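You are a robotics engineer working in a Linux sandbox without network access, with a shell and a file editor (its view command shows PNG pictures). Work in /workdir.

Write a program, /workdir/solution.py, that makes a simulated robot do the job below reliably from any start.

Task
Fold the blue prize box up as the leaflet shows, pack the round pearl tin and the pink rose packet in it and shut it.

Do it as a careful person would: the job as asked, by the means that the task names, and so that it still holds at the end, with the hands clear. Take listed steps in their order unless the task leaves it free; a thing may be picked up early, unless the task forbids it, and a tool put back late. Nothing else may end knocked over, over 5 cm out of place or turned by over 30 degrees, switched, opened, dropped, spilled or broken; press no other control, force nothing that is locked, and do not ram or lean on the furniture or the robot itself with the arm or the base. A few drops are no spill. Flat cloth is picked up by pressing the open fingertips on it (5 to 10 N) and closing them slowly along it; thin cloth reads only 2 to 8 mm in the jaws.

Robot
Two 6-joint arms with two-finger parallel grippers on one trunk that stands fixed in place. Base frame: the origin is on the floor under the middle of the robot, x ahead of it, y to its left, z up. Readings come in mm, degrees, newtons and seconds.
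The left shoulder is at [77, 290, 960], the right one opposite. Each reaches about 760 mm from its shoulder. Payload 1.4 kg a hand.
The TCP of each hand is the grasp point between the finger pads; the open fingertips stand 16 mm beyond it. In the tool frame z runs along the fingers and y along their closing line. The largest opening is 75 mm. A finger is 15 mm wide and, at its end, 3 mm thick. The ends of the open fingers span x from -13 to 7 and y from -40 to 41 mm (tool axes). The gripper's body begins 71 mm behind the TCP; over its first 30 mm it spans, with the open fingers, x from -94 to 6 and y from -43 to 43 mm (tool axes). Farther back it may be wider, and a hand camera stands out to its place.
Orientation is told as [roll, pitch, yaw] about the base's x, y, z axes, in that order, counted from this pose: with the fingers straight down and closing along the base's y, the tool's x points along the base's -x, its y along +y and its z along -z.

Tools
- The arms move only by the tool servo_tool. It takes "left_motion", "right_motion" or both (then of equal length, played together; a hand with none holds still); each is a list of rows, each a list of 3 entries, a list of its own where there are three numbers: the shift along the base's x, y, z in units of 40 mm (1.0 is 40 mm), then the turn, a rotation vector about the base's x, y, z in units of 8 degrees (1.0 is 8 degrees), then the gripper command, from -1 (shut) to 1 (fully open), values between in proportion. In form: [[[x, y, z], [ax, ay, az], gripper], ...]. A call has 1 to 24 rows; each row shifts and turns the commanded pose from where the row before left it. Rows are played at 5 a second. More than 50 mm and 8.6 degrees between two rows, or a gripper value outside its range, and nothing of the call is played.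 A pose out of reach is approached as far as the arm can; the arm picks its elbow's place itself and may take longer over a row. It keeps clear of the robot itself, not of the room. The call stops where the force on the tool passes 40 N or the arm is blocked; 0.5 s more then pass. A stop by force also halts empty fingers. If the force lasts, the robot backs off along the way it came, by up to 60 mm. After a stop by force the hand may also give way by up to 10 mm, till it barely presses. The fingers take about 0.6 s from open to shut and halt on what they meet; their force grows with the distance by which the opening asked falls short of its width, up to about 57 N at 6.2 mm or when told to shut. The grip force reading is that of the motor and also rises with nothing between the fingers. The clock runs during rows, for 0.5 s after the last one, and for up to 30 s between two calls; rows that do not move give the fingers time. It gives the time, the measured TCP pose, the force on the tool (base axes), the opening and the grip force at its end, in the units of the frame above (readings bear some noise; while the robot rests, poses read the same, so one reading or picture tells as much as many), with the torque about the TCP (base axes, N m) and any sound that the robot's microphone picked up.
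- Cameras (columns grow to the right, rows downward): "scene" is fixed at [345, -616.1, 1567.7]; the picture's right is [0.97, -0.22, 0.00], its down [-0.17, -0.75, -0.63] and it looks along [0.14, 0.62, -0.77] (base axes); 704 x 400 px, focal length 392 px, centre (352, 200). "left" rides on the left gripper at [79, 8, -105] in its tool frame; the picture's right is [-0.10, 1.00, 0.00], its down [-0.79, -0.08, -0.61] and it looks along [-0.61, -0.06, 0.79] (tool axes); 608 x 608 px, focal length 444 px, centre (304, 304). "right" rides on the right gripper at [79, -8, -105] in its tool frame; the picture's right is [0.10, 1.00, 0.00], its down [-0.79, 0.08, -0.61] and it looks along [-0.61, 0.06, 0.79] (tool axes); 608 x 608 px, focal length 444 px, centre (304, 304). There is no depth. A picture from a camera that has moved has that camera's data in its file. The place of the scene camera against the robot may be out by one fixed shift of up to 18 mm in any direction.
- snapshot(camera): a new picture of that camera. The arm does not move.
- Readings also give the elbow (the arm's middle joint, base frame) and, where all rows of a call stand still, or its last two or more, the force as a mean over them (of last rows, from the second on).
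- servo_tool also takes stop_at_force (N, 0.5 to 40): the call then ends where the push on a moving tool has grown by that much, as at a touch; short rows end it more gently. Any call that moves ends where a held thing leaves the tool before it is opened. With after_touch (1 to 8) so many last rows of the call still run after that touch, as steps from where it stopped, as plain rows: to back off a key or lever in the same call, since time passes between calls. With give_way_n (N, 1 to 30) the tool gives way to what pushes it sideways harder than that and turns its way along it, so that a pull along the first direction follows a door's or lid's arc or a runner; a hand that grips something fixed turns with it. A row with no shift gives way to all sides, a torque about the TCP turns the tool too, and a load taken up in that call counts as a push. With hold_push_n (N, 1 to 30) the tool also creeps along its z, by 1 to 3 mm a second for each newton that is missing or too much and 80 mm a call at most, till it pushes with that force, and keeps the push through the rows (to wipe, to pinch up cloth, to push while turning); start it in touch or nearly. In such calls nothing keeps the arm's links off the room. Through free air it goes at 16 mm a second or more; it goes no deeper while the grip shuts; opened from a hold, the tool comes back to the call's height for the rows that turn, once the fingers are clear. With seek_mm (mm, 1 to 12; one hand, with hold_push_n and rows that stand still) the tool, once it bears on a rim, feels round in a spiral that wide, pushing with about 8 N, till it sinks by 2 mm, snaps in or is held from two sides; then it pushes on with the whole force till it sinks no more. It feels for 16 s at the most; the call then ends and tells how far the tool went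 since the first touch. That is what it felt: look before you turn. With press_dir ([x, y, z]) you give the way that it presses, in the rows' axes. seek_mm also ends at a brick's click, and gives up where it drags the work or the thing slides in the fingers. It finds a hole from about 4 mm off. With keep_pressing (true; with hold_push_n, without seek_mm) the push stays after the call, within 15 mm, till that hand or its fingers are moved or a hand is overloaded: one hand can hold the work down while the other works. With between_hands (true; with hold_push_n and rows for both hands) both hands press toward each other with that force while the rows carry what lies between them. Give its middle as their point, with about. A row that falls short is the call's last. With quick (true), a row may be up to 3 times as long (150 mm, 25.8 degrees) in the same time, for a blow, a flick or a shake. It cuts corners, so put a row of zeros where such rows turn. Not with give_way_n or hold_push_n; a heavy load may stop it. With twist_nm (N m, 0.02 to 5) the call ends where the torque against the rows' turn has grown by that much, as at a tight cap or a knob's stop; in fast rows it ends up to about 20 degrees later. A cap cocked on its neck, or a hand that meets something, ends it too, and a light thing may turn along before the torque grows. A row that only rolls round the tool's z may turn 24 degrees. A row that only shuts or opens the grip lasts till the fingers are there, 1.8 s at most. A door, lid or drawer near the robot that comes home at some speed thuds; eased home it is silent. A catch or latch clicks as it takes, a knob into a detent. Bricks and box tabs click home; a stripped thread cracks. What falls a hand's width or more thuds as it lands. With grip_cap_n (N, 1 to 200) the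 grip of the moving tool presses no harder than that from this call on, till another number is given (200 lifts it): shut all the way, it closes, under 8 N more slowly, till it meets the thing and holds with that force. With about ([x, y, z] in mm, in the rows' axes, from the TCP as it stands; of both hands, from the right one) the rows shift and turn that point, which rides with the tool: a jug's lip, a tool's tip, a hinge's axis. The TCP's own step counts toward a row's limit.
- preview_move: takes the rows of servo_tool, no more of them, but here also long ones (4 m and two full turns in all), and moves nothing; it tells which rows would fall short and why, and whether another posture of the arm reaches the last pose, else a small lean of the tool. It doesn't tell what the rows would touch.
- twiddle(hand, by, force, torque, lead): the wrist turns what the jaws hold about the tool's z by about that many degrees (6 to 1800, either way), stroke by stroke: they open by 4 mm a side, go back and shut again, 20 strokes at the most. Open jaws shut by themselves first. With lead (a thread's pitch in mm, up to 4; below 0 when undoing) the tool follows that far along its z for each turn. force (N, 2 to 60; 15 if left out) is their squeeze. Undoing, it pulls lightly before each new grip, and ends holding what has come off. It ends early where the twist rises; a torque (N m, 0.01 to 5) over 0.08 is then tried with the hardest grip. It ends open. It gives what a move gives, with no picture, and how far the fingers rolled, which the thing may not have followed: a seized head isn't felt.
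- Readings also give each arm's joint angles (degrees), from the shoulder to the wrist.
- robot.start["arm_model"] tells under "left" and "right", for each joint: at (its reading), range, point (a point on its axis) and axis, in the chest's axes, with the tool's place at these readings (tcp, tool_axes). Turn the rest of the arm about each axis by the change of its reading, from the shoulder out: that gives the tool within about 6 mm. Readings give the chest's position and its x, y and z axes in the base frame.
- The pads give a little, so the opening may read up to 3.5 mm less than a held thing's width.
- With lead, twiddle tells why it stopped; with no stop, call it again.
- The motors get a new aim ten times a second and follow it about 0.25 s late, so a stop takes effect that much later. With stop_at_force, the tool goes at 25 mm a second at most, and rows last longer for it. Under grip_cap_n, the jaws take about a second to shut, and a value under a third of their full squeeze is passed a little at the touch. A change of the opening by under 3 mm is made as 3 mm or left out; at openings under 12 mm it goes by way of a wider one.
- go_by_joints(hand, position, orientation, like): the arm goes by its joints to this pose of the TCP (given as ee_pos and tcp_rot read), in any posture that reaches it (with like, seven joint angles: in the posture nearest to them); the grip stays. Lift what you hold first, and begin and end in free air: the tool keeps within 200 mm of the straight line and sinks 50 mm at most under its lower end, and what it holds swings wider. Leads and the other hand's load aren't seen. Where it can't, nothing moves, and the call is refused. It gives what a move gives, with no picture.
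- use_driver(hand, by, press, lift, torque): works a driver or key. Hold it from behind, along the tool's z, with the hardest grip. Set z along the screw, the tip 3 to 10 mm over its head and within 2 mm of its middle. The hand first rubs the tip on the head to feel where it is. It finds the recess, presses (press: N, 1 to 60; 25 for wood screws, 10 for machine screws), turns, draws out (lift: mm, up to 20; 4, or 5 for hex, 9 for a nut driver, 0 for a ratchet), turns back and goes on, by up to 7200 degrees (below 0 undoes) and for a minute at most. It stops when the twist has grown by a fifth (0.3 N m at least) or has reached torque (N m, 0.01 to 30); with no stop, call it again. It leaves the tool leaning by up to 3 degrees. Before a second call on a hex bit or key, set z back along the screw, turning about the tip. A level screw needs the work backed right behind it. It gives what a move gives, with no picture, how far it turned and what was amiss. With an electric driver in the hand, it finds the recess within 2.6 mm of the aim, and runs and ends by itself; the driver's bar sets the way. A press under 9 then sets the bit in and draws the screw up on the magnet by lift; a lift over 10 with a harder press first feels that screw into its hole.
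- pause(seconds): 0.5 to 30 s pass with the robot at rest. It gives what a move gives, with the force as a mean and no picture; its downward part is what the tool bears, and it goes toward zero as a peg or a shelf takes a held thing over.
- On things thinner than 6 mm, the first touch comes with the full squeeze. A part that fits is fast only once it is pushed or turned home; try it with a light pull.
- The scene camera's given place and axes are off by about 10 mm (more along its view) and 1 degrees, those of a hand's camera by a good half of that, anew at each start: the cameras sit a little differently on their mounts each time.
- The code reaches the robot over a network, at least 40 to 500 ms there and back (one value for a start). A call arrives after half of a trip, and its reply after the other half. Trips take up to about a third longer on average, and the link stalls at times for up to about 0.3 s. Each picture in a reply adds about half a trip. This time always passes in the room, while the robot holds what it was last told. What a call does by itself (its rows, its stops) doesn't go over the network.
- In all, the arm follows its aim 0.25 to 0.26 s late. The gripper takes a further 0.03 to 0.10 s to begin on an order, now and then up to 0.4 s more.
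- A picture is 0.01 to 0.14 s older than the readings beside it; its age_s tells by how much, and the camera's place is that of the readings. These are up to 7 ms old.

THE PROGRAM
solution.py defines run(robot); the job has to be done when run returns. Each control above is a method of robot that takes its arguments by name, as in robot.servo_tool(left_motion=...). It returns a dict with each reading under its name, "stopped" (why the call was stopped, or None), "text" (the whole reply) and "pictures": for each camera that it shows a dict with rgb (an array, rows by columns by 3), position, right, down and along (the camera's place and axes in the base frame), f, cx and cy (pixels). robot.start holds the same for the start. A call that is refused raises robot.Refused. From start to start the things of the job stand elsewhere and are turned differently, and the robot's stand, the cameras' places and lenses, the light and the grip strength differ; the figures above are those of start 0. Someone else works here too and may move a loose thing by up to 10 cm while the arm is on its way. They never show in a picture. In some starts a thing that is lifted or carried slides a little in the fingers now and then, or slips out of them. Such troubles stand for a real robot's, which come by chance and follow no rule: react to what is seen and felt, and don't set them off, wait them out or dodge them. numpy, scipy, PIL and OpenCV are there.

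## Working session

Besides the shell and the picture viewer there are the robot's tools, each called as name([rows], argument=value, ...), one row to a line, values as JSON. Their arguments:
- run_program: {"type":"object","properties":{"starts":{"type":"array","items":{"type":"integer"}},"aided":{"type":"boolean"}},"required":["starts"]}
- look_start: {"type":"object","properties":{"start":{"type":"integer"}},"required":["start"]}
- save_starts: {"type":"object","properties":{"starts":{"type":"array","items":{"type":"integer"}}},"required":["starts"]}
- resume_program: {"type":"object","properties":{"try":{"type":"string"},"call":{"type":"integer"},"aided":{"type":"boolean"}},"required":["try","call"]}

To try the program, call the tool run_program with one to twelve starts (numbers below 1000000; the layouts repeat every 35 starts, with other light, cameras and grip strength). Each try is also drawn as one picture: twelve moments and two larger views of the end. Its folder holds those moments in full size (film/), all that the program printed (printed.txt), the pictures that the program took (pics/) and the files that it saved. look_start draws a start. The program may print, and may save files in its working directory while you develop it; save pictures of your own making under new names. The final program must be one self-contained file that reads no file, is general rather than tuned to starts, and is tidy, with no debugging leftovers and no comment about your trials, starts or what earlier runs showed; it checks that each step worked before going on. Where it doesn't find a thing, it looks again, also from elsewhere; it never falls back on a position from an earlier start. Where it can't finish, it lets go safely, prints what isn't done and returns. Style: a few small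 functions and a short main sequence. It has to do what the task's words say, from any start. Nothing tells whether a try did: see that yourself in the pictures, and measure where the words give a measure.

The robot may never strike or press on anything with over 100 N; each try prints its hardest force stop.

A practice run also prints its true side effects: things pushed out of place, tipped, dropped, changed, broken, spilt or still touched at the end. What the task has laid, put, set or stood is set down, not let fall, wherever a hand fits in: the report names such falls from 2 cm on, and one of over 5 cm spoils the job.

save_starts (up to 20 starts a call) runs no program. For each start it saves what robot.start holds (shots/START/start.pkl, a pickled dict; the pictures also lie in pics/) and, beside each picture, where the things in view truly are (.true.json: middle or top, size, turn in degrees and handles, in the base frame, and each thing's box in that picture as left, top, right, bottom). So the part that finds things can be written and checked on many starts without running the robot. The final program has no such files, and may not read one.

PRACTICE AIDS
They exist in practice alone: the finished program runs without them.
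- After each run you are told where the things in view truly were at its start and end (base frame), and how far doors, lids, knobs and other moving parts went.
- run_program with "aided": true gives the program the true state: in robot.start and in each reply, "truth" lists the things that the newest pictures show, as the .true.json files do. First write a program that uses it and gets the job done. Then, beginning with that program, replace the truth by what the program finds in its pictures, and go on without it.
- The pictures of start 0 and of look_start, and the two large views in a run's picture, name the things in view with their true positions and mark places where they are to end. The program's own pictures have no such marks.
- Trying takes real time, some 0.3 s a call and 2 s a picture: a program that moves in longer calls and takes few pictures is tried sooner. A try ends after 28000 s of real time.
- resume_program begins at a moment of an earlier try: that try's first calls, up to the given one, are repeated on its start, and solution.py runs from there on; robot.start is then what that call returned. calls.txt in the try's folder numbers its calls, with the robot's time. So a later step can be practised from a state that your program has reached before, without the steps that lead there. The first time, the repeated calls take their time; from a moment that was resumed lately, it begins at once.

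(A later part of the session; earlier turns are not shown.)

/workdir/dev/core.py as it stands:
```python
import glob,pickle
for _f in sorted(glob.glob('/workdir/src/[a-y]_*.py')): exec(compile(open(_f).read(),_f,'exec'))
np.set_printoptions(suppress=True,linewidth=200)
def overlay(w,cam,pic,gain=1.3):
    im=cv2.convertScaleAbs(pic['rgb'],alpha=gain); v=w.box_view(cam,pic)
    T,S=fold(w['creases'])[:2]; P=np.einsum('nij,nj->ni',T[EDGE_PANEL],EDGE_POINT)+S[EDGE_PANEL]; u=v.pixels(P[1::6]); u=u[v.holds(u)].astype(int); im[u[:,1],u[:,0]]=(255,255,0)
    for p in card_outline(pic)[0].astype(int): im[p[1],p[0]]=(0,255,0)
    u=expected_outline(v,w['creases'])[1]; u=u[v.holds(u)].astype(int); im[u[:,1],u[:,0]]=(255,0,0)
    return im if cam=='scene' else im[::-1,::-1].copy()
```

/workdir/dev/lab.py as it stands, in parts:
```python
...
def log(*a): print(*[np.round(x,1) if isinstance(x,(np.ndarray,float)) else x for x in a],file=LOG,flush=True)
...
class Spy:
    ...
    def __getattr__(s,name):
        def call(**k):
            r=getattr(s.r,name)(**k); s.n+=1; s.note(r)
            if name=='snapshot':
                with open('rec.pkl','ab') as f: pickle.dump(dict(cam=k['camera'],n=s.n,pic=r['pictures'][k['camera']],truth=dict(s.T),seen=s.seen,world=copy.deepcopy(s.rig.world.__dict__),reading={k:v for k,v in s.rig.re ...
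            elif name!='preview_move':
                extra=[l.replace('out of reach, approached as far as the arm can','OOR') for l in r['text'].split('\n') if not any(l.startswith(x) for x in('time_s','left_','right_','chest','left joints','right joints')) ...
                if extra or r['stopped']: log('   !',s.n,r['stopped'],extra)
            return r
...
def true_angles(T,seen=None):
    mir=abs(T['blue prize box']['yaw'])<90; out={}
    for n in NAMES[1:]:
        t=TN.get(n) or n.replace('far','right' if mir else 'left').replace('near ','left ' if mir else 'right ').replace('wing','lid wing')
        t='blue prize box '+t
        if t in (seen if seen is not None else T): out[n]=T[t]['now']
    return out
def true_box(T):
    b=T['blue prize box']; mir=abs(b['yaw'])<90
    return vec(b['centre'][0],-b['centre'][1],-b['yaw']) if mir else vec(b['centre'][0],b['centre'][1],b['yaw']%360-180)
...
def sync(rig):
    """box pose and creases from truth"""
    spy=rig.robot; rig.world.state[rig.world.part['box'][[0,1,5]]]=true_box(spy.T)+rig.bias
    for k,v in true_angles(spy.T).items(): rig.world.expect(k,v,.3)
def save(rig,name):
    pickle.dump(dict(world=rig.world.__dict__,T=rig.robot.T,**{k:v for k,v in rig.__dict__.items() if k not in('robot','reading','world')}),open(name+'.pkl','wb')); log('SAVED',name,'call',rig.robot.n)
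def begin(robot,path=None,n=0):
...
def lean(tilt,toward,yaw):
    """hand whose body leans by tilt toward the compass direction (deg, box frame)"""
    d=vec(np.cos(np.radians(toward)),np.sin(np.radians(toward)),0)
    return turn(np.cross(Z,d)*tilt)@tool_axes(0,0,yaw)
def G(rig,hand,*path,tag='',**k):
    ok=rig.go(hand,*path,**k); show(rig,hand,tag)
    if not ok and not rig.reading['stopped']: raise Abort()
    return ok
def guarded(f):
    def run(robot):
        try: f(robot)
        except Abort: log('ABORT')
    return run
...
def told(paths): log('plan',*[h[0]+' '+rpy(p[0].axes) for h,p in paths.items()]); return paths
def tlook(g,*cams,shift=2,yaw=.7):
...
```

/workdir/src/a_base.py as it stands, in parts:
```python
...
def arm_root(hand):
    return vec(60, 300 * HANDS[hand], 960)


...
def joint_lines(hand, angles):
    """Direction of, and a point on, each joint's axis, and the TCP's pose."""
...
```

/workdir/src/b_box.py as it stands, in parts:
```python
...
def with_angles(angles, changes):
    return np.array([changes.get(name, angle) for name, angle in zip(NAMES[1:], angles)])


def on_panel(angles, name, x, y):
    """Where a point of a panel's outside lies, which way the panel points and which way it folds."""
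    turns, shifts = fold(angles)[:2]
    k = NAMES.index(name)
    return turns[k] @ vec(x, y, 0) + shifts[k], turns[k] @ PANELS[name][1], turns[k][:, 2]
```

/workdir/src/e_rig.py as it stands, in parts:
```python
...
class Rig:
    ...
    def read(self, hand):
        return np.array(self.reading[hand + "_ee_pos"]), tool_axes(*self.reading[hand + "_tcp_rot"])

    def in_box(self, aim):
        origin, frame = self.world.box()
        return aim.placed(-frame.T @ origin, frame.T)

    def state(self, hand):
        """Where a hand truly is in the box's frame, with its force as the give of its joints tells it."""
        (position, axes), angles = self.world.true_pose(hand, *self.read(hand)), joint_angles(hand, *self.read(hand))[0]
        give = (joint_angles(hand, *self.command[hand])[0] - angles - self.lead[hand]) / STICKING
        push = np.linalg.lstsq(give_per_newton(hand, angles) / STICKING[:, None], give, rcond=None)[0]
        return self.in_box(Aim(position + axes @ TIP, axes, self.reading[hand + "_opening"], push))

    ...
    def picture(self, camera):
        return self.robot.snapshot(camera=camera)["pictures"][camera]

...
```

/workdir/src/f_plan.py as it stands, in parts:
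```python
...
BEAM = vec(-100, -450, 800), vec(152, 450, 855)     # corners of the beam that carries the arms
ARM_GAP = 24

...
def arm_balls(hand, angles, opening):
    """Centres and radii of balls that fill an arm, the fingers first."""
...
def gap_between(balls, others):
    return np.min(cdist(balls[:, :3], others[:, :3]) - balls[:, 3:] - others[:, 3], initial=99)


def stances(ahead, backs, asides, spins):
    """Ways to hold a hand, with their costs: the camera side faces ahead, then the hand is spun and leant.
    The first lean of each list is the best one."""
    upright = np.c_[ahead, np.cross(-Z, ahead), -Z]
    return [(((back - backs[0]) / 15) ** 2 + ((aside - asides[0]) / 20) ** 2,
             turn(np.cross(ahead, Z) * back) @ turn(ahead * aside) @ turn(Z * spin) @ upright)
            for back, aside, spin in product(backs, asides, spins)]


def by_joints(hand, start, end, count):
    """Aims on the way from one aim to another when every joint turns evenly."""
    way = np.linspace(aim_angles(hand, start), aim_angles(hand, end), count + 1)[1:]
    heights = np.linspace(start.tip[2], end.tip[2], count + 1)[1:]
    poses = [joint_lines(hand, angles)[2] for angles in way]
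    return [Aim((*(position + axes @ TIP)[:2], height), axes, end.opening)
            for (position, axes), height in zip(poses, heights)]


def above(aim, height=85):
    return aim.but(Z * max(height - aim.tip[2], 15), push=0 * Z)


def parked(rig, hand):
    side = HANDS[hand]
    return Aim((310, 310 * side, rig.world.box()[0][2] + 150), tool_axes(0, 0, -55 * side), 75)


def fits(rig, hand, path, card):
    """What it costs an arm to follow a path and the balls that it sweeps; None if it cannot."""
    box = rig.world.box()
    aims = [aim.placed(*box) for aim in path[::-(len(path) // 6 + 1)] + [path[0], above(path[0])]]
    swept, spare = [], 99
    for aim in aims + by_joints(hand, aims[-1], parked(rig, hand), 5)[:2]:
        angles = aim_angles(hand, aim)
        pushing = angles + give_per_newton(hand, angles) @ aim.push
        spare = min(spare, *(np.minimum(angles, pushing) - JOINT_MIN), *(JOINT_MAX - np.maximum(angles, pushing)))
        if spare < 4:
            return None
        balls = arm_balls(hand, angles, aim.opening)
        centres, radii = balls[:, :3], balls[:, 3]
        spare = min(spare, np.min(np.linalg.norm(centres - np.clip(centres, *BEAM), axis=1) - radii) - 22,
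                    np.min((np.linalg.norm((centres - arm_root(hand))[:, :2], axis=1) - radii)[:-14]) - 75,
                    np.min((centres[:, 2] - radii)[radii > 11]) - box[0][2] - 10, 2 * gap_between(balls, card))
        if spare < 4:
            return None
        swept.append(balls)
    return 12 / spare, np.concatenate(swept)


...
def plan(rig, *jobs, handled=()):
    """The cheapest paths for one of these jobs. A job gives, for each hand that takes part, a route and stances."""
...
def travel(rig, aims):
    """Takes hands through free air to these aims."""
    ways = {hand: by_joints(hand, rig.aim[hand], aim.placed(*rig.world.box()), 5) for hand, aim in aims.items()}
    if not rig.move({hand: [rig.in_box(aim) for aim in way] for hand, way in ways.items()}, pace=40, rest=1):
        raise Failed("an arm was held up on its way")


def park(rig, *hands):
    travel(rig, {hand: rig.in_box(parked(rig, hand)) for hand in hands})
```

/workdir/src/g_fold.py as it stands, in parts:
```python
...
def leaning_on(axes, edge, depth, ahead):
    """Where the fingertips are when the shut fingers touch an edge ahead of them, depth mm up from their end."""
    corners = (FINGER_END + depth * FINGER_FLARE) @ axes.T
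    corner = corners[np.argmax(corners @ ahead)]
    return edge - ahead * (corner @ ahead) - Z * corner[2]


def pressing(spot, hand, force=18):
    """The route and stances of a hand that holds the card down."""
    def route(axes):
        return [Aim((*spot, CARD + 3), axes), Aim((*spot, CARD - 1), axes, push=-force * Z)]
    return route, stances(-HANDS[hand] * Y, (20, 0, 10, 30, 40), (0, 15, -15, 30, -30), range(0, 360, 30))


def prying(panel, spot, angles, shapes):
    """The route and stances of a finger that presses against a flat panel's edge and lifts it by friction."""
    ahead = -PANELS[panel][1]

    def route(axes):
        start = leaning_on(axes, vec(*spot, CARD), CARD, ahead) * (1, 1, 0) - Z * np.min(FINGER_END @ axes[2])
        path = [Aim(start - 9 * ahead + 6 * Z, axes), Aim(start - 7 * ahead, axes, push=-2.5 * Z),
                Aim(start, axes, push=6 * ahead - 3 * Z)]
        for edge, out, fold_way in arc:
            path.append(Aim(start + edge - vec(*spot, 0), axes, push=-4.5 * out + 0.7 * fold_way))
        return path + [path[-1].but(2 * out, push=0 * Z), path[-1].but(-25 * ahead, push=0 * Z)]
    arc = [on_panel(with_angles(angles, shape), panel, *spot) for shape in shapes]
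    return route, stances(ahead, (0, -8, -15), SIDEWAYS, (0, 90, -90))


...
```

```bash
cd /workdir; bash dev/L
```

```text
22 r [ 31.2 -14.8 -0.6] err [-8.8 0.2 -2.2] push [ 0.4 -0.2 -21.8] box [427 -26 2] 
 ! 23 None ['left hand OOR: row 7 (row 7: the arm would meet the other arm; short by 10.0 mm and 1.0 degrees)']
 ! 24 None ['left hand OOR: row 1 (row 1: the arm would meet the other arm; short by 28.0 mm and 2.0 degrees)']
 ! 25 None ['left hand OOR: row 1 (row 1: the arm would meet the other arm; short by 27.0 mm and 3.0 degrees)']
 ! 26 None ['left hand OOR: row 1 (row 1: the arm would meet the other arm; short by 28.0 mm and 4.0 degrees)']
nofit 90 0 20
 ! 27 None ['left hand OOR: row 1 (row 1: the arm would meet the other arm; short by 28.0 mm and 5.0 degrees)']
nofit 30 0 0
 ! 28 None ['left hand OOR: row 1 (row 1: the arm would meet the other arm; short by 29.0 mm and 2.0 degrees)']
 ! 33 stopped in row 9 (left hand): the arm was blocked (hand on something outside); the commanded pose is now the measured one ['stops so far: 1', 'stopped in row 9 (left hand): the arm was blocked (hand on something outside); the commanded pose is now the me
33 l [ -4.7 -149.1 7.5] err [0. 0. 0.] push [0. 0. 0.] box [427 -26 2] 
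 ! 34 None ['stops so far: 1']
 ! 35 None ['stops so far: 1']
 ! 36 None ['stops so far: 1']
 ! 37 None ['stops so far: 1']
 ! 38 None ['stops so far: 1']
flap (0, 0, 0, 4) seat [-2.4 1.9 -2.1] [ 0.1 3.6 -2.1] lift [-0.7 0.9 7.6] [0. 3.8 1.5] ang 1.2 1.2 [427. -25. 2.]
 ! 39 None ['stops so far: 1']
 ! 40 None ['stops so far: 1']
 ! 41 None ['stops so far: 1']
 ! 42 None ['stops so far: 1']
 ! 43 None ['stops so far: 1']
 ! 44 None ['stops so far: 1']
flap (0, -12, 0, 4) seat [-1.9 1.9 -2.4] [-0.1 3.7 -1.8] lift [0.1 0.6 7.1] [-0. 4. 1.6] ang 1.5 1.5 [427. -24. 2.]
 ! 45 None ['stops so far: 1']
 ! 46 None ['stops so far: 1']
 ! 47 None ['stops so far: 1']
 ! 48 None ['stops so far: 1']
 ! 49 None ['stops so far: 1']
 ! 50 None ['stops so far: 1']
flap (0, -25, 0, 4) seat [-2.2 -0.2 -2.1] [ 0.1 4.1 -1.5] lift [0. 1.5 6.9] [-0.1 4.1 1. ] ang 1.3 1.3 [427. -23. 2.]
 ! 51 None ['stops so far: 1']
 ! 52 None ['stops so far: 1']
 ! 53 None ['stops so far: 1']
 ! 54 None ['stops so far: 1']
 ! 55 None ['stops so far: 1']
 ! 56 None ['stops so far: 1']
flap (90, 0, 0, 4) seat [-0.8 3.3 -2.5] [-0.3 3.3 -1.6] lift [-0.3 0.9 6.3] [0.3 3.7 1.8] ang 1.8 1.8 [427. -22. 3.]
 ! 57 None ['stops so far: 1']
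 ! 58 None ['stops so far: 1']
 ! 59 None ['stops so far: 1']
 ! 60 None ['stops so far: 1']
 ! 61 None ['stops so far: 1']
 ! 62 None ['stops so far: 1']
flap (90, 10, 0, 4) seat [ 0.3 3.3 -2.7] [-0.4 3. -1.9] lift [-0.1 0.9 6.1] [0.1 3.5 1.6] ang 1.0 1.0 [427. -21. 3.]
 ! 63 None ['stops so far: 1']
 ! 64 None ['stops so far: 1']
nofit 90 0 20
 ! 65 None ['stops so far: 1']
 ! 66 None ['stops so far: 1']
 ! 67 None ['stops so far: 1']
 ! 68 None ['stops so far: 1']
 ! 69 None ['stops so far: 1']
69 l [-58.6 26.8 -5.9] err [-18.6 11.8 -7.5] push [ 1.6 -0.4 -22.3] box [427 -21 3] lid=-1
nofit 0 -25 0
nofit 0 -15 -20
 ! 70 None ['stops so far: 1']
 ! 71 None ['stops so far: 1']
 ! 72 None ['stops so far: 1']
 ! 73 None ['stops so far: 1']
 ! 74 None ['stops so far: 1']
far side (-90, -8, -20, 6) seat [-4.5 1.6 -1. ] [-5.3 -0.1 -3.1] lift [ 0.6 -0.1 5.9] [-6.7 -0.6 0.9] ang 4.7 4.8 [427. -21. 3.]
 ! 75 None ['stops so far: 1']
 ! 76 None ['stops so far: 1']
 ! 77 None ['the left forearm leant on something, up to 16 N', 'stops so far: 1']
 ! 78 None ['stops so far: 1']
 ! 79 None ['stops so far: 1']
 ! 80 None ['stops so far: 1']
 ! 81 None ['stops so far: 1']
far side (90, -15, -20, 6) seat [-3.7 0.9 -1. ] [-5.7 -0.3 -3. ] lift [ 0.2 -0.4 6.5] [-6.4 -0. 1.1] ang 6.6 6.6 [427. -21. 3.]
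 ! 82 None ['stops so far: 1']
 ! 83 None ['stops so far: 1']
 ! 84 None ['stops so far: 1']
 ! 85 None ['stops so far: 1']
 ! 86 None ['stops so far: 1']
```

```bash
cd /workdir; python3 - <<'E'
s=open('dev/lab.py').read()
s=s.replace("('time_s','left_'","('stops so far','time_s','left_'").replace("if extra or r['stopped']: log('   !',s.n,r['stopped'],extra)","if extra: log('   !',s.n,extra)")
open('dev/lab.py','w').write(s)
s=open('src/f_plan.py').read()
s=s.replace("by_joints(hand, aims[-1], parked(rig, hand), 5)[:2]","by_joints(hand, aims[-1], parked(rig, hand), 9)[:5]")
s=s.replace("""    heights = np.linspace(start.tip[2], end.tip[2], count + 1)[1:]
    poses = [joint_lines(hand, angles)[2] for angles in way]
    return [Aim((*(position + axes @ TIP)[:2], height), axes, end.opening)
            for (position, axes), height in zip(poses, heights)]""","""    evenly = np.linspace((start.tip[2], start.opening), (end.tip[2], end.opening), count + 1)[1:]
    poses = [joint_lines(hand, angles)[2] for angles in way]
    return [Aim((*(position + axes @ TIP)[:2], height), axes, opening)
            for (position, axes), (height, opening) in zip(poses, evenly)]""").replace("ARM_GAP = 24","ARM_GAP = 32")
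open('src/f_plan.py','w').write(s)
E
sed -i 's/force=18/force=16/' src/g_fold.py
cat > solution.py <<'E'
import sys,time; sys.path.insert(0,'/workdir/dev')
from lab import *
@guarded
def run(robot):
    g=begin(robot,'/workdir/runs/021_start15/a.pkl',20); w=g.world
    for name,s in(('far side',1),('near side',-1)):
        P=told(plan(g,*[{h:prying(name,(139.4*s,0),w['creases'],[{name:a} for a in(4,10,16,22,28,34,40)]),o:pressing((-45*s,25*HANDS[o]),o)} for h,o in(('left','right'),('right','left'))],handled=[name]))
        h,o=P
        travel(g,{o:above(P[o][0])}); G(g,o,*P[o])
        travel(g,{h:above(P[h][0])}); G(g,h,*P[h][:3],pace=20,rest=1); g.picture('scene')
        d=g.state(h).tip-P[h][2].tip; d[2]=max(d[2],0)
        for a in P[h][3:-2]: G(g,h,a.but(d))
        G(g,h,a.but(d),rest=15)
        G(g,h,*[a.but(d) for a in P[h][-2:]],above(P[h][-1]))
        park(g,h); tlook(g,h); G(g,o,P[o][0],above(P[o][0])); park(g,o)
    save(g,'b')
E
```

```text
(no output)
```

resume_program(try="021_start15", call=20, aided=true)

```text
start 15: the program crashed; ended at 98 s after 23 calls; force stops 0; side effects: prize box is still touched; picture: runs/023_start15/film.png
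truly, at the start (base frame, mm): blue prize box middle [461.0, -76.0, 751.0], turned -175.0 degrees; round pearl tin middle [360.0, 229.0, 760.0], turned 10.0 degrees; blue prize box inside top [461.0, -78.0, 753.0], turned -175.0 degrees; pink rose packet middle [588.0, -475.0, 760.0], turned -86.0 degrees; blue prize box right back ear middle [355.0, -191.0, 751.0], turned to 0.0 degrees (shut 90.0, open 0.0); blue prize box right front ear middle [337.0, 21.0, 751.0], turned to -0.0 degrees (shut 90.0, open 0.0); blue prize box right lid wing middle [375.0, -294.0, 751.0], turned to 0.0 degrees (shut 90.0, open 0.0); blue prize box right side middle [346.0, -86.0, 751.0], turned to 0.0 degrees (shut 90.0, open 0.0); blue prize box back wall middle [470.0, -181.0, 751.0], turned to -0.0 degrees (shut 90.0, open 0.0); blue prize box lid middle [479.0, -281.0, 751.0], turned to 0.0 degrees (shut 90.0, open 0.0); blue prize box wall top middle [449.0, 57.0, 751.0], turned to -0.0 degrees (shut 90.0, open 0.0); blue prize box inner wall middle [447.0, 84.0, 751.0], turned to 0.0 degrees (shut 90.0, open 0.0); blue prize box front wall middle [452.0, 30.0, 751.0], turned to -0.0 degrees (shut 90.0, open 0.0); blue prize box lid flap middle [488.0, -377.0, 751.0], turned to 0.0 degrees (shut 90.0, open 0.0); blue prize box left back ear middle [585.0, -170.0, 751.0], turned to 0.0 degrees (shut 90.0, open 0.0); blue prize box left lid wing middle [585.0, -275.0, 751.0], turned to 0.0 degrees (shut 90.0, open 0.0)
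truly, at the end (base frame, mm): blue prize box middle [420.0, -30.0, 751.0], turned 178.0 degrees; round pearl tin middle [360.0, 229.0, 760.0], turned 10.0 degrees; blue prize box inside top [420.0, -32.0, 753.0], turned 178.0 degrees; pink rose packet middle [588.0, -475.0, 760.0], turned -86.0 degrees; blue prize box left side middle [535.0, -33.0, 751.0], turned to 0.1 degrees (shut 90.0, open 0.0); blue prize box back wall middle [417.0, -136.0, 751.0], turned to 0.1 degrees (shut 90.0, open 0.0); blue prize box left back ear middle [532.0, -138.0, 752.0], turned to 0.2 degrees (shut 90.0, open 0.0); blue prize box right side middle [304.0, -27.0, 752.0], turned to 0.2 degrees (shut 90.0, open 0.0); blue prize box right front ear middle [307.0, 81.0, 752.0], turned to 0.0 degrees (shut 90.0, open 0.0); blue prize box front wall middle [423.0, 76.0, 752.0], turned to 0.0 degrees (shut 90.0, open 0.0); blue prize box left front ear middle [538.0, 74.0, 752.0], turned to 0.0 degrees (shut 90.0, open 0.0); blue prize box wall top middle [424.0, 103.0, 752.0], turned to 0.0 degrees (shut 90.0, open 0.0); blue prize box right back ear middle [301.0, -132.0, 752.0], turned to 0.2 degrees (shut 90.0, open 0.0); blue prize box lid middle [414.0, -236.0, 752.0], turned to -0.1 degrees (shut 90.0, open 0.0); blue prize box left lid wing middle [519.0, -242.0, 752.0], turned to 0.2 degrees (shut 90.0, open 0.0); blue prize box inner wall middle [424.0, 130.0, 752.0], turned to -0.0 degrees (shut 90.0, open 0.0)
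truly, parts that move: blue prize box right back ear turns from 90 (shut) to 0 (open) degrees: 0 at the start, 0 to 0.3 on the way, 0.2 at the end; blue prize box right front ear turns from 90 (shut) to 0 (open) degrees: -0 at the start, -0 to -0 on the way, 0 at the end; blue prize box right lid wing turns from 90 (shut) to 0 (open) degrees: 0 at the start, 0 to 0.2 on the way, 0.2 at the end; blue prize box right side turns from 90 (shut) to 0 (open) degrees: 0 at the start, 0 to 0.2 on the way, 0.2 at the end; blue prize box back wall turns from 90 (shut) to 0 (open) degrees: -0 at the start, -0 to 0.1 on the way, 0.1 at the end; blue prize box lid turns from 90 (shut) to 0 (open) degrees: 0 at the start, -0.1 to 0 on the way, -0.1 at the end; blue prize box wall top turns from 90 (shut) to 0 (open) degrees: -0 at the start, -0 to -0 on the way, 0 at the end; blue prize box inner wall turns from 90 (shut) to 0 (open) degrees: 0 at the start, 0 to 0 on the way, -0 at the end
Traceback (most recent call last):
  File "/workdir/dev/lab.py", line 82, in run
    try: f(robot)
         ~^^^^^^^
  File "solution.py", line 10, in run
    travel(g,{h:above(P[h][0])}); G(g,h,*P[h][:3],pace=20,rest=1); g.picture('scene')
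    ~~~~~~^^^^^^^^^^^^^^^^^^^^^^
  File "/workdir/src/f_plan.py", line 115, in travel
    raise Failed("an arm was held up on its way")
core.Failed: an arm was held up on its way
```

```bash
cd /workdir; bash dev/L
```

```text
plan r lean(-8,-20) yaw -87 l lean(-0,20) yaw 58
22 l [-52. 28.2 2.3] err [-7. 3.2 0.7] push [ 0.5 -0.6 -16.4] box [427 -26 2] 
25 r [138.2 0.9 1.3] err [-4.5 0.9 -0.5] push [-4.5 0.5 -3.4] box [427 -26 2] 
27 r [138.8 0.9 2.7] err [ 0.6 0. -2.5] push [-4.6 -0.2 0.2] box [427 -26 2] 
28 r [138.6 0.7 6.2] err [ 0.9 -0.2 -4. ] push [-4.5 -0.2 -0. ] box [427 -26 2] FS=4
29 r [137.5 -0.6 7.1] err [ 0.8 -1.5 -7.9] push [-5.2 -0.6 0.8] box [426 -26 2] FS=6
30 r [136.1 -3.5 8.7] err [ 0.8 -4.4 -11.1] push [-5.7 -0.5 1.6] box [425 -27 1] FS=7
31 r [134.1 -6.8 10.1] err [ 0.9 -7.7 -14.4] push [-5.9 -0.2 1.9] box [423 -28 0] FS=8
32 r [131.6 -8.8 11.2] err [ 0.8 -9.7 -17.6] push [-5.9 -0.2 2. ] box [422 -29 -1] FS=10
33 r [130.3 -11.6 12.3] err [ 2.5 -12.4 -20.6] push [-6. 0.1 2.2] box [420 -30 -1] FS=11
34 r [130.1 -11.6 12.1] err [ 2.3 -12.5 -20.8] push [-5.9 0.1 2.2] box [420 -30 -2] FS=11
35 r [161.1 0.7 93. ] err [3.7 0.7 8. ] push [ 1.2 0.9 -0.9] box [420 -30 -2] 
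look 38 [-7.2 6. 1. ]
39 l [-45.9 22.2 86.5] err [-0.9 -2.8 1.5] push [ 0.3 0.4 -0.2] box [420 -30 -2] 
plan l lean(-0,10) yaw -90 r lean(-0,-20) yaw 28
42 r [ 40.2 -26.8 -0.2] err [-4.8 -1.8 -1.8] push [ 0.2 0.1 -15.4] box [420 -30 -2] 
 ! 43 ['left hand OOR: row 9 (row 9: the arm would meet the other arm; short by 22.0 mm and 2.0 degrees)']
```

```bash
cd /workdir; python3 - <<'E'
s=open('src/f_plan.py').read()
s=s.replace("""        balls = arm_balls(hand, angles, aim.opening)
        centres, radii = balls[:, :3], balls[:, 3]
        spare = min(spare, np.min(np.linalg.norm(centres - np.clip(centres, *BEAM), axis=1) - radii) - 22,
                    np.min((np.linalg.norm((centres - arm_root(hand))[:, :2], axis=1) - radii)[:-14]) - 75,
                    np.min((centres[:, 2] - radii)[radii > 11]) - box[0][2] - 10, 2 * gap_between(balls, card))
        if spare < 4:
            return None
        swept.append(balls)
""","""        balls = arm_balls(hand, angles, aim.opening)
        spare = min(spare, body_gap(hand, balls), 2 * gap_between(balls, card),
                    np.min((balls[:, 2] - balls[:, 3])[balls[:, 3] > 11]) - box[0][2] - 10)
        swept.append(balls)
        if aim.push.any():
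            swept.append(arm_balls(hand, pushing, aim.opening) - (0, 0, 0, 12))
            spare = min(spare, body_gap(hand, swept[-1]) - 10)
        if spare < 4:
            return None
""").replace('''def stances(''','''def body_gap(hand, balls):
    centres, radii = balls[:-14, :3], balls[:-14, 3]
    return min(np.min(np.linalg.norm(centres - np.clip(centres, *BEAM), axis=1) - radii) - 22,
               np.min(np.linalg.norm((centres - arm_root(hand))[:, :2], axis=1) - radii) - 75)


def stances(''').replace("ARM_GAP = 32","ARM_GAP = 30")
open('src/f_plan.py','w').write(s)
s=open('src/g_fold.py').read()
s=s.replace("def pressing(spot, hand, force=16):","def pressing(spot, hand, against=0 * Z):").replace("push=-force * Z","push=against - 16 * Z")
s=s.replace("def prying(panel, spot, angles, shapes):","def prying(panel, spot, angles, shapes, force):").replace("push=-4.5 * out + 0.7 * fold_way","push=force * min(5 * out[2], 1) * fold_way - 5 * out")
open('src/g_fold.py','w').write(s)
s=open('solution.py').read()
s=s.replace("40)]),o:pressing((-45*s,25*HANDS[o]),o)","40)],3.2),o:pressing((-15*s,25*HANDS[o]),o,3*s*X)")
open('solution.py','w').write(s)
s=open('dev/lab.py').read()
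s=s.replace("except Abort: log('ABORT')","except (Abort,Failed) as e: log('ABORT',e)")
open('dev/lab.py','w').write(s)
E
```

```text
(no output)
```

resume_program(try="021_start15", call=20, aided=true)

```text
start 15: the program ran to its end; ended at 98 s after 24 calls; force stops 0; side effects: prize box is still touched; picture: runs/024_start15/film.png
truly, at the start (base frame, mm): blue prize box middle [461.0, -76.0, 751.0], turned -175.0 degrees; round pearl tin middle [360.0, 229.0, 760.0], turned 10.0 degrees; blue prize box inside top [461.0, -78.0, 753.0], turned -175.0 degrees; pink rose packet middle [588.0, -475.0, 760.0], turned -86.0 degrees; blue prize box right back ear middle [355.0, -191.0, 751.0], turned to 0.0 degrees (shut 90.0, open 0.0); blue prize box right front ear middle [337.0, 21.0, 751.0], turned to -0.0 degrees (shut 90.0, open 0.0); blue prize box right lid wing middle [375.0, -294.0, 751.0], turned to 0.0 degrees (shut 90.0, open 0.0); blue prize box right side middle [346.0, -86.0, 751.0], turned to 0.0 degrees (shut 90.0, open 0.0); blue prize box back wall middle [470.0, -181.0, 751.0], turned to -0.0 degrees (shut 90.0, open 0.0); blue prize box lid middle [479.0, -281.0, 751.0], turned to 0.0 degrees (shut 90.0, open 0.0); blue prize box wall top middle [449.0, 57.0, 751.0], turned to -0.0 degrees (shut 90.0, open 0.0); blue prize box inner wall middle [447.0, 84.0, 751.0], turned to 0.0 degrees (shut 90.0, open 0.0); blue prize box front wall middle [452.0, 30.0, 751.0], turned to -0.0 degrees (shut 90.0, open 0.0); blue prize box lid flap middle [488.0, -377.0, 751.0], turned to 0.0 degrees (shut 90.0, open 0.0); blue prize box left back ear middle [585.0, -170.0, 751.0], turned to 0.0 degrees (shut 90.0, open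 0.0); blue prize box left lid wing middle [585.0, -275.0, 751.0], turned to 0.0 degrees (shut 90.0, open 0.0)
truly, at the end (base frame, mm): blue prize box middle [427.0, -26.0, 751.0], turned -178.0 degrees; round pearl tin middle [360.0, 229.0, 760.0], turned 10.0 degrees; blue prize box inside top [427.0, -28.0, 753.0], turned -178.0 degrees; pink rose packet middle [588.0, -475.0, 760.0], turned -86.0 degrees; blue prize box right side middle [312.0, -30.0, 752.0], turned to 0.2 degrees (shut 90.0, open 0.0); blue prize box front wall middle [424.0, 80.0, 752.0], turned to 0.1 degrees (shut 90.0, open 0.0); blue prize box wall top middle [423.0, 107.0, 752.0], turned to 0.0 degrees (shut 90.0, open 0.0); blue prize box left side middle [543.0, -22.0, 752.0], turned to 0.1 degrees (shut 90.0, open 0.0); blue prize box right front ear middle [308.0, 77.0, 752.0], turned to 0.0 degrees (shut 90.0, open 0.0); blue prize box inner wall middle [422.0, 134.0, 752.0], turned to -0.0 degrees (shut 90.0, open 0.0); blue prize box left front ear middle [539.0, 85.0, 752.0], turned to 0.0 degrees (shut 90.0, open 0.0); blue prize box back wall middle [431.0, -132.0, 752.0], turned to 0.4 degrees (shut 90.0, open 0.0); blue prize box left back ear middle [546.0, -127.0, 752.0], turned to 0.2 degrees (shut 90.0, open 0.0); blue prize box lid middle [435.0, -232.0, 752.0], turned to -0.5 degrees (shut 90.0, open 0.0); blue prize box left lid wing middle [540.0, -231.0, 752.0], turned to 0.2 degrees (shut 90.0, open 0.0); blue prize box lid flap middle [438.0, -328.0, 752.0], turned to 0.2 degrees (shut 90.0, open 0.0)
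truly, parts that move: blue prize box right back ear turns from 90 (shut) to 0 (open) degrees: 0 at the start, 0 to 0.3 on the way, 0.2 at the end; blue prize box right front ear turns from 90 (shut) to 0 (open) degrees: -0 at the start, -0 to -0 on the way, 0 at the end; blue prize box right lid wing turns from 90 (shut) to 0 (open) degrees: 0 at the start, 0 to 0.2 on the way, 0.2 at the end; blue prize box right side turns from 90 (shut) to 0 (open) degrees: 0 at the start, 0 to 0.2 on the way, 0.2 at the end; blue prize box back wall turns from 90 (shut) to 0 (open) degrees: -0 at the start, -0 to 0.4 on the way, 0.4 at the end; blue prize box lid turns from 90 (shut) to 0 (open) degrees: 0 at the start, -0.5 to 0 on the way, -0.5 at the end; blue prize box wall top turns from 90 (shut) to 0 (open) degrees: -0 at the start, -0 to -0 on the way, 0 at the end; blue prize box inner wall turns from 90 (shut) to 0 (open) degrees: 0 at the start, 0 to 0 on the way, -0 at the end
```

```bash
cd /workdir; bash dev/L
```

```text
plan r lean(-8,-20) yaw -87 l lean(-15,19) yaw -119
22 l [-22.4 27.1 1.5] err [-7.4 2.1 -0.1] push [ 4.8 -0.5 -18.2] box [427 -26 2] 
25 r [138.5 1.4 1.4] err [-4.2 1.4 -0.4] push [-5.8 -0.3 -3.3] box [427 -26 2] 
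27 r [139.4 1.6 3.4] err [ 0.9 0.2 -1.7] push [-5. -0.2 0.3] box [427 -26 2] 
28 r [138.9 1.5 9.8] err [ 1. 0.1 -0.3] push [-5.2 0. 1.1] box [427 -26 2] FS=8
29 r [137.9 1.5 12.4] err [ 1. 0.1 -2.7] push [-5.9 -0.3 2. ] box [427 -26 2] FS=11
30 r [137.5 1.4 14.9] err [ 2. -0.1 -5. ] push [-6.9 -0.8 2.5] box [427 -26 2] FS=14
31 r [97.4 3.8 10.5] err [-36. 2.3 -14. ] push [-1.6 -0.1 2. ] box [427 -26 2] 
32 r [83.9 2.4 8.7] err [-47.1 1. -20.1] push [-0.3 -0.1 1.2] box [427 -26 2] 
33 r [78.4 0.7 10.4] err [-49.7 -0.7 -22.5] push [-0.3 -0.1 0.8] box [427 -26 2] 
34 r [78.2 0.6 10.1] err [-49.9 -0.8 -22.8] push [-0.3 -0.1 0.7] box [427 -26 2] 
35 r [160.8 -0.2 91.6] err [ 3.5 -0.2 6.6] push [ 0.7 0.8 -0.8] box [427 -26 2] 
look 38 [-7.5 5.5 0.6]
39 l [-16.4 23.7 85. ] err [-1.4 -1.3 -0. ] push [ 0.1 0.3 -0.3] box [428 -26 2] 
plan r lean(-0,-10) yaw 90 l lean(-0,30) yaw -56
42 l [ 4.9 24.2 0.9] err [-10.1 -0.8 -0.7] push [ -2.2 0.3 -15.9] box [427 -26 2] 
 ! 44 ['right hand OOR: row 7 (row 7: the arm would meet the other arm; short by 6.0 mm and 1.0 degrees)']
44 r [-141.1 -3. -2.3] err [0. 0. 0.] push [0. 0. 0.] box [427 -26 2] 
ABORT 
```

```bash
cd /workdir; cat > solution.py <<'E'
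import sys; sys.path.insert(0,'/workdir/dev')
from lab import *
@guarded
def run(robot):
    g=begin(robot,'/workdir/runs/016_start15/a.pkl',23); w=g.world
    RL=lean(40,85,-90); g.go('left',Aim((-120,160,-20),RL),Aim((-120,160,60),RL)); park(g,'left')
    a=g.in_box(g.aim['right']); g.go('right',a.but(push=0*Z),above(a)); sync(g)
    R=lean(30,-90,30); g.go('right',Aim((-10,-45,30),R),Aim((-10,-45,5),R),Aim((-10,-45,2),R,push=(-3,0,-18)))
    n='near side'; ang=lambda:true_angles(g.robot.T)[n]; R=lean(15,90,-90)
    def at(a,N,T):
        e,out,f=on_panel(with_angles(w['creases'],{n:a}),n,-139.4,10); return Aim(leaning_on(R,e,14,X),R,push=T*f-N*out),out,f
    travel(g,{'left':above(at(0,0,0)[0].but(-10*X))})
    for top in(17,21,25,30,40,60,75):
        a0=ang(); g.go('left',at(a0,0,0)[0].but(-8*X),rest=1); g.go('left',at(a0,0,0)[0],at(a0,6,0)[0],pace=10); L=[]
        for a in np.linspace(a0,top,5)[1:]:
            A,out,f=at(a,6,min(.27*(a-a0),5.5 if top<45 else 3.5))
            if not g.go('left',A,pace=4): raise Abort
            _,out,f=at(ang(),0,0); p=g.state('left').push; L.append('%.0f:T%.1f/N%.1f'%(ang(),p@f,-p@out))
        g.go('left',A,rest=20); m=ang(); _,out,f=at(ang(),0,0); p=g.state('left').push
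        g.go('left',at(m*.5,4,0)[0],at(m*.5,0,0)[0].but(-14*X),pace=5); log(top,*L,'dwell',m,p@f,'rest',ang(),true_box(g.robot.T)); sync(g)
E
```

```text
(no output)
```

resume_program(try="016_start15", call=23, aided=true)

```text
start 15: the program ran to its end; ended at 151 s after 61 calls; force stops 0; side effects: prize box is still touched; picture: runs/025_start15/film.png
truly, at the start (base frame, mm): blue prize box middle [461.0, -76.0, 751.0], turned -175.0 degrees; round pearl tin middle [360.0, 229.0, 760.0], turned 10.0 degrees; blue prize box inside top [461.0, -78.0, 753.0], turned -175.0 degrees; pink rose packet middle [588.0, -475.0, 760.0], turned -86.0 degrees; blue prize box right back ear middle [355.0, -191.0, 751.0], turned to 0.0 degrees (shut 90.0, open 0.0); blue prize box right front ear middle [337.0, 21.0, 751.0], turned to -0.0 degrees (shut 90.0, open 0.0); blue prize box right lid wing middle [375.0, -294.0, 751.0], turned to 0.0 degrees (shut 90.0, open 0.0); blue prize box right side middle [346.0, -86.0, 751.0], turned to 0.0 degrees (shut 90.0, open 0.0); blue prize box back wall middle [470.0, -181.0, 751.0], turned to -0.0 degrees (shut 90.0, open 0.0); blue prize box lid middle [479.0, -281.0, 751.0], turned to 0.0 degrees (shut 90.0, open 0.0); blue prize box wall top middle [449.0, 57.0, 751.0], turned to -0.0 degrees (shut 90.0, open 0.0); blue prize box inner wall middle [447.0, 84.0, 751.0], turned to 0.0 degrees (shut 90.0, open 0.0); blue prize box front wall middle [452.0, 30.0, 751.0], turned to -0.0 degrees (shut 90.0, open 0.0); blue prize box lid flap middle [488.0, -377.0, 751.0], turned to 0.0 degrees (shut 90.0, open 0.0); blue prize box left back ear middle [585.0, -170.0, 751.0], turned to 0.0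 degrees (shut 90.0, open 0.0); blue prize box left lid wing middle [585.0, -275.0, 751.0], turned to 0.0 degrees (shut 90.0, open 0.0)
truly, at the end (base frame, mm): blue prize box middle [376.0, -81.0, 751.0], turned -175.0 degrees; round pearl tin middle [360.0, 229.0, 760.0], turned 10.0 degrees; blue prize box inside top [376.0, -83.0, 753.0], turned -175.0 degrees; pink rose packet middle [588.0, -475.0, 760.0], turned -86.0 degrees; blue prize box right side middle [264.0, -90.0, 763.0], turned to 28.9 degrees (shut 90.0, open 0.0); blue prize box back wall middle [385.0, -187.0, 751.0], turned to 0.1 degrees (shut 90.0, open 0.0); blue prize box right front ear middle [255.0, 17.0, 763.0], turned to -0.6 degrees (shut 90.0, open 0.0); blue prize box right back ear middle [272.0, -195.0, 763.0], turned to 0.2 degrees (shut 90.0, open 0.0); blue prize box left back ear middle [500.0, -177.0, 752.0], turned to 0.1 degrees (shut 90.0, open 0.0); blue prize box left side middle [491.0, -72.0, 752.0], turned to 0.1 degrees (shut 90.0, open 0.0); blue prize box lid middle [393.0, -287.0, 752.0], turned to -0.1 degrees (shut 90.0, open 0.0); blue prize box front wall middle [368.0, 24.0, 752.0], turned to 0.4 degrees (shut 90.0, open 0.0); blue prize box right lid wing middle [288.0, -299.0, 752.0], turned to 0.1 degrees (shut 90.0, open 0.0); blue prize box wall top middle [366.0, 51.0, 752.0], turned to 0.7 degrees (shut 90.0, open 0.0); blue prize box left lid wing middle [498.0, -282.0, 752.0], turned to 0.2 degrees (shut 90.0, open 0.0); blue prize box left front ear middle [483.0, 35.0, 752.0], turned to 0.1 degrees (shut 90.0, open 0.0)
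truly, parts that move: blue prize box right back ear turns from 90 (shut) to 0 (open) degrees: 0 at the start, 0 to 0.2 on the way, 0.2 at the end; blue prize box right front ear turns from 90 (shut) to 0 (open) degrees: -0 at the start, -11.1 to -0 on the way, -0.6 at the end; blue prize box right lid wing turns from 90 (shut) to 0 (open) degrees: 0 at the start, 0 to 0.2 on the way, 0.1 at the end; blue prize box right side turns from 90 (shut) to 0 (open) degrees: 0 at the start, -0.1 to 64.1 on the way, 28.9 at the end; blue prize box back wall turns from 90 (shut) to 0 (open) degrees: -0 at the start, -0 to 0.1 on the way, 0.1 at the end; blue prize box lid turns from 90 (shut) to 0 (open) degrees: 0 at the start, -0.1 to 0 on the way, -0.1 at the end; blue prize box wall top turns from 90 (shut) to 0 (open) degrees: -0 at the start, -0 to 0.8 on the way, 0.7 at the end; blue prize box inner wall turns from 90 (shut) to 0 (open) degrees: 0 at the start, 0 to 0 on the way, -0 at the end
```

```bash
cd /workdir; bash dev/L
```

```text
 ! 36 ["left hand OOR: row 5 (row 5: the arm would meet the robot's body; short by 7.0 mm and 1.0 degrees)"]
17 2:T0.8/N5.3 6:T1.7/N5.5 10:T2.6/N5.4 13:T4.1/N5.4 dwell 12.9 4.0 rest -0.1 [374. -82. 6.]
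 ! 44 ["left hand OOR: row 6 (row 6: the arm would meet the robot's body; short by 3.0 mm and 0.0 degrees)"]
21 3:T-0.4/N5.5 8:T1.0/N5.7 11:T3.0/N5.7 17:T4.0/N5.9 dwell 17.5 3.8 rest 6.0 [374. -82. 5.]
 ! 52 ["left hand OOR: row 6 (row 6: the arm would meet the robot's body; short by 3.0 mm and 0.0 degrees)"]
25 7:T-0.1/N5.4 12:T1.2/N5.5 15:T2.7/N5.6 20:T3.9/N5.7 dwell 20.4 3.8 rest 7.2 [375. -82. 5.]
30 11:T-0.0/N5.5 17:T1.1/N5.7 22:T2.6/N5.9 28:T3.2/N6.3 dwell 28.9 3.2 rest 13.5 [375. -82. 5.]
40 18:T-0.4/N5.8 26:T1.0/N6.3 33:T2.7/N6.6 40:T2.9/N6.6 dwell 40.2 2.8 rest 20.4 [376. -82. 5.]
60 27:T0.6/N6.3 36:T1.6/N6.5 47:T1.8/N7.0 52:T2.0/N6.9 dwell 51.8 2.0 rest 26.5 [376. -81. 5.]
75 37:T0.7/N7.1 48:T1.4/N7.3 58:T1.7/N7.5 64:T2.2/N7.7 dwell 64.1 2.2 rest 28.9 [376. -81. 5.]
```

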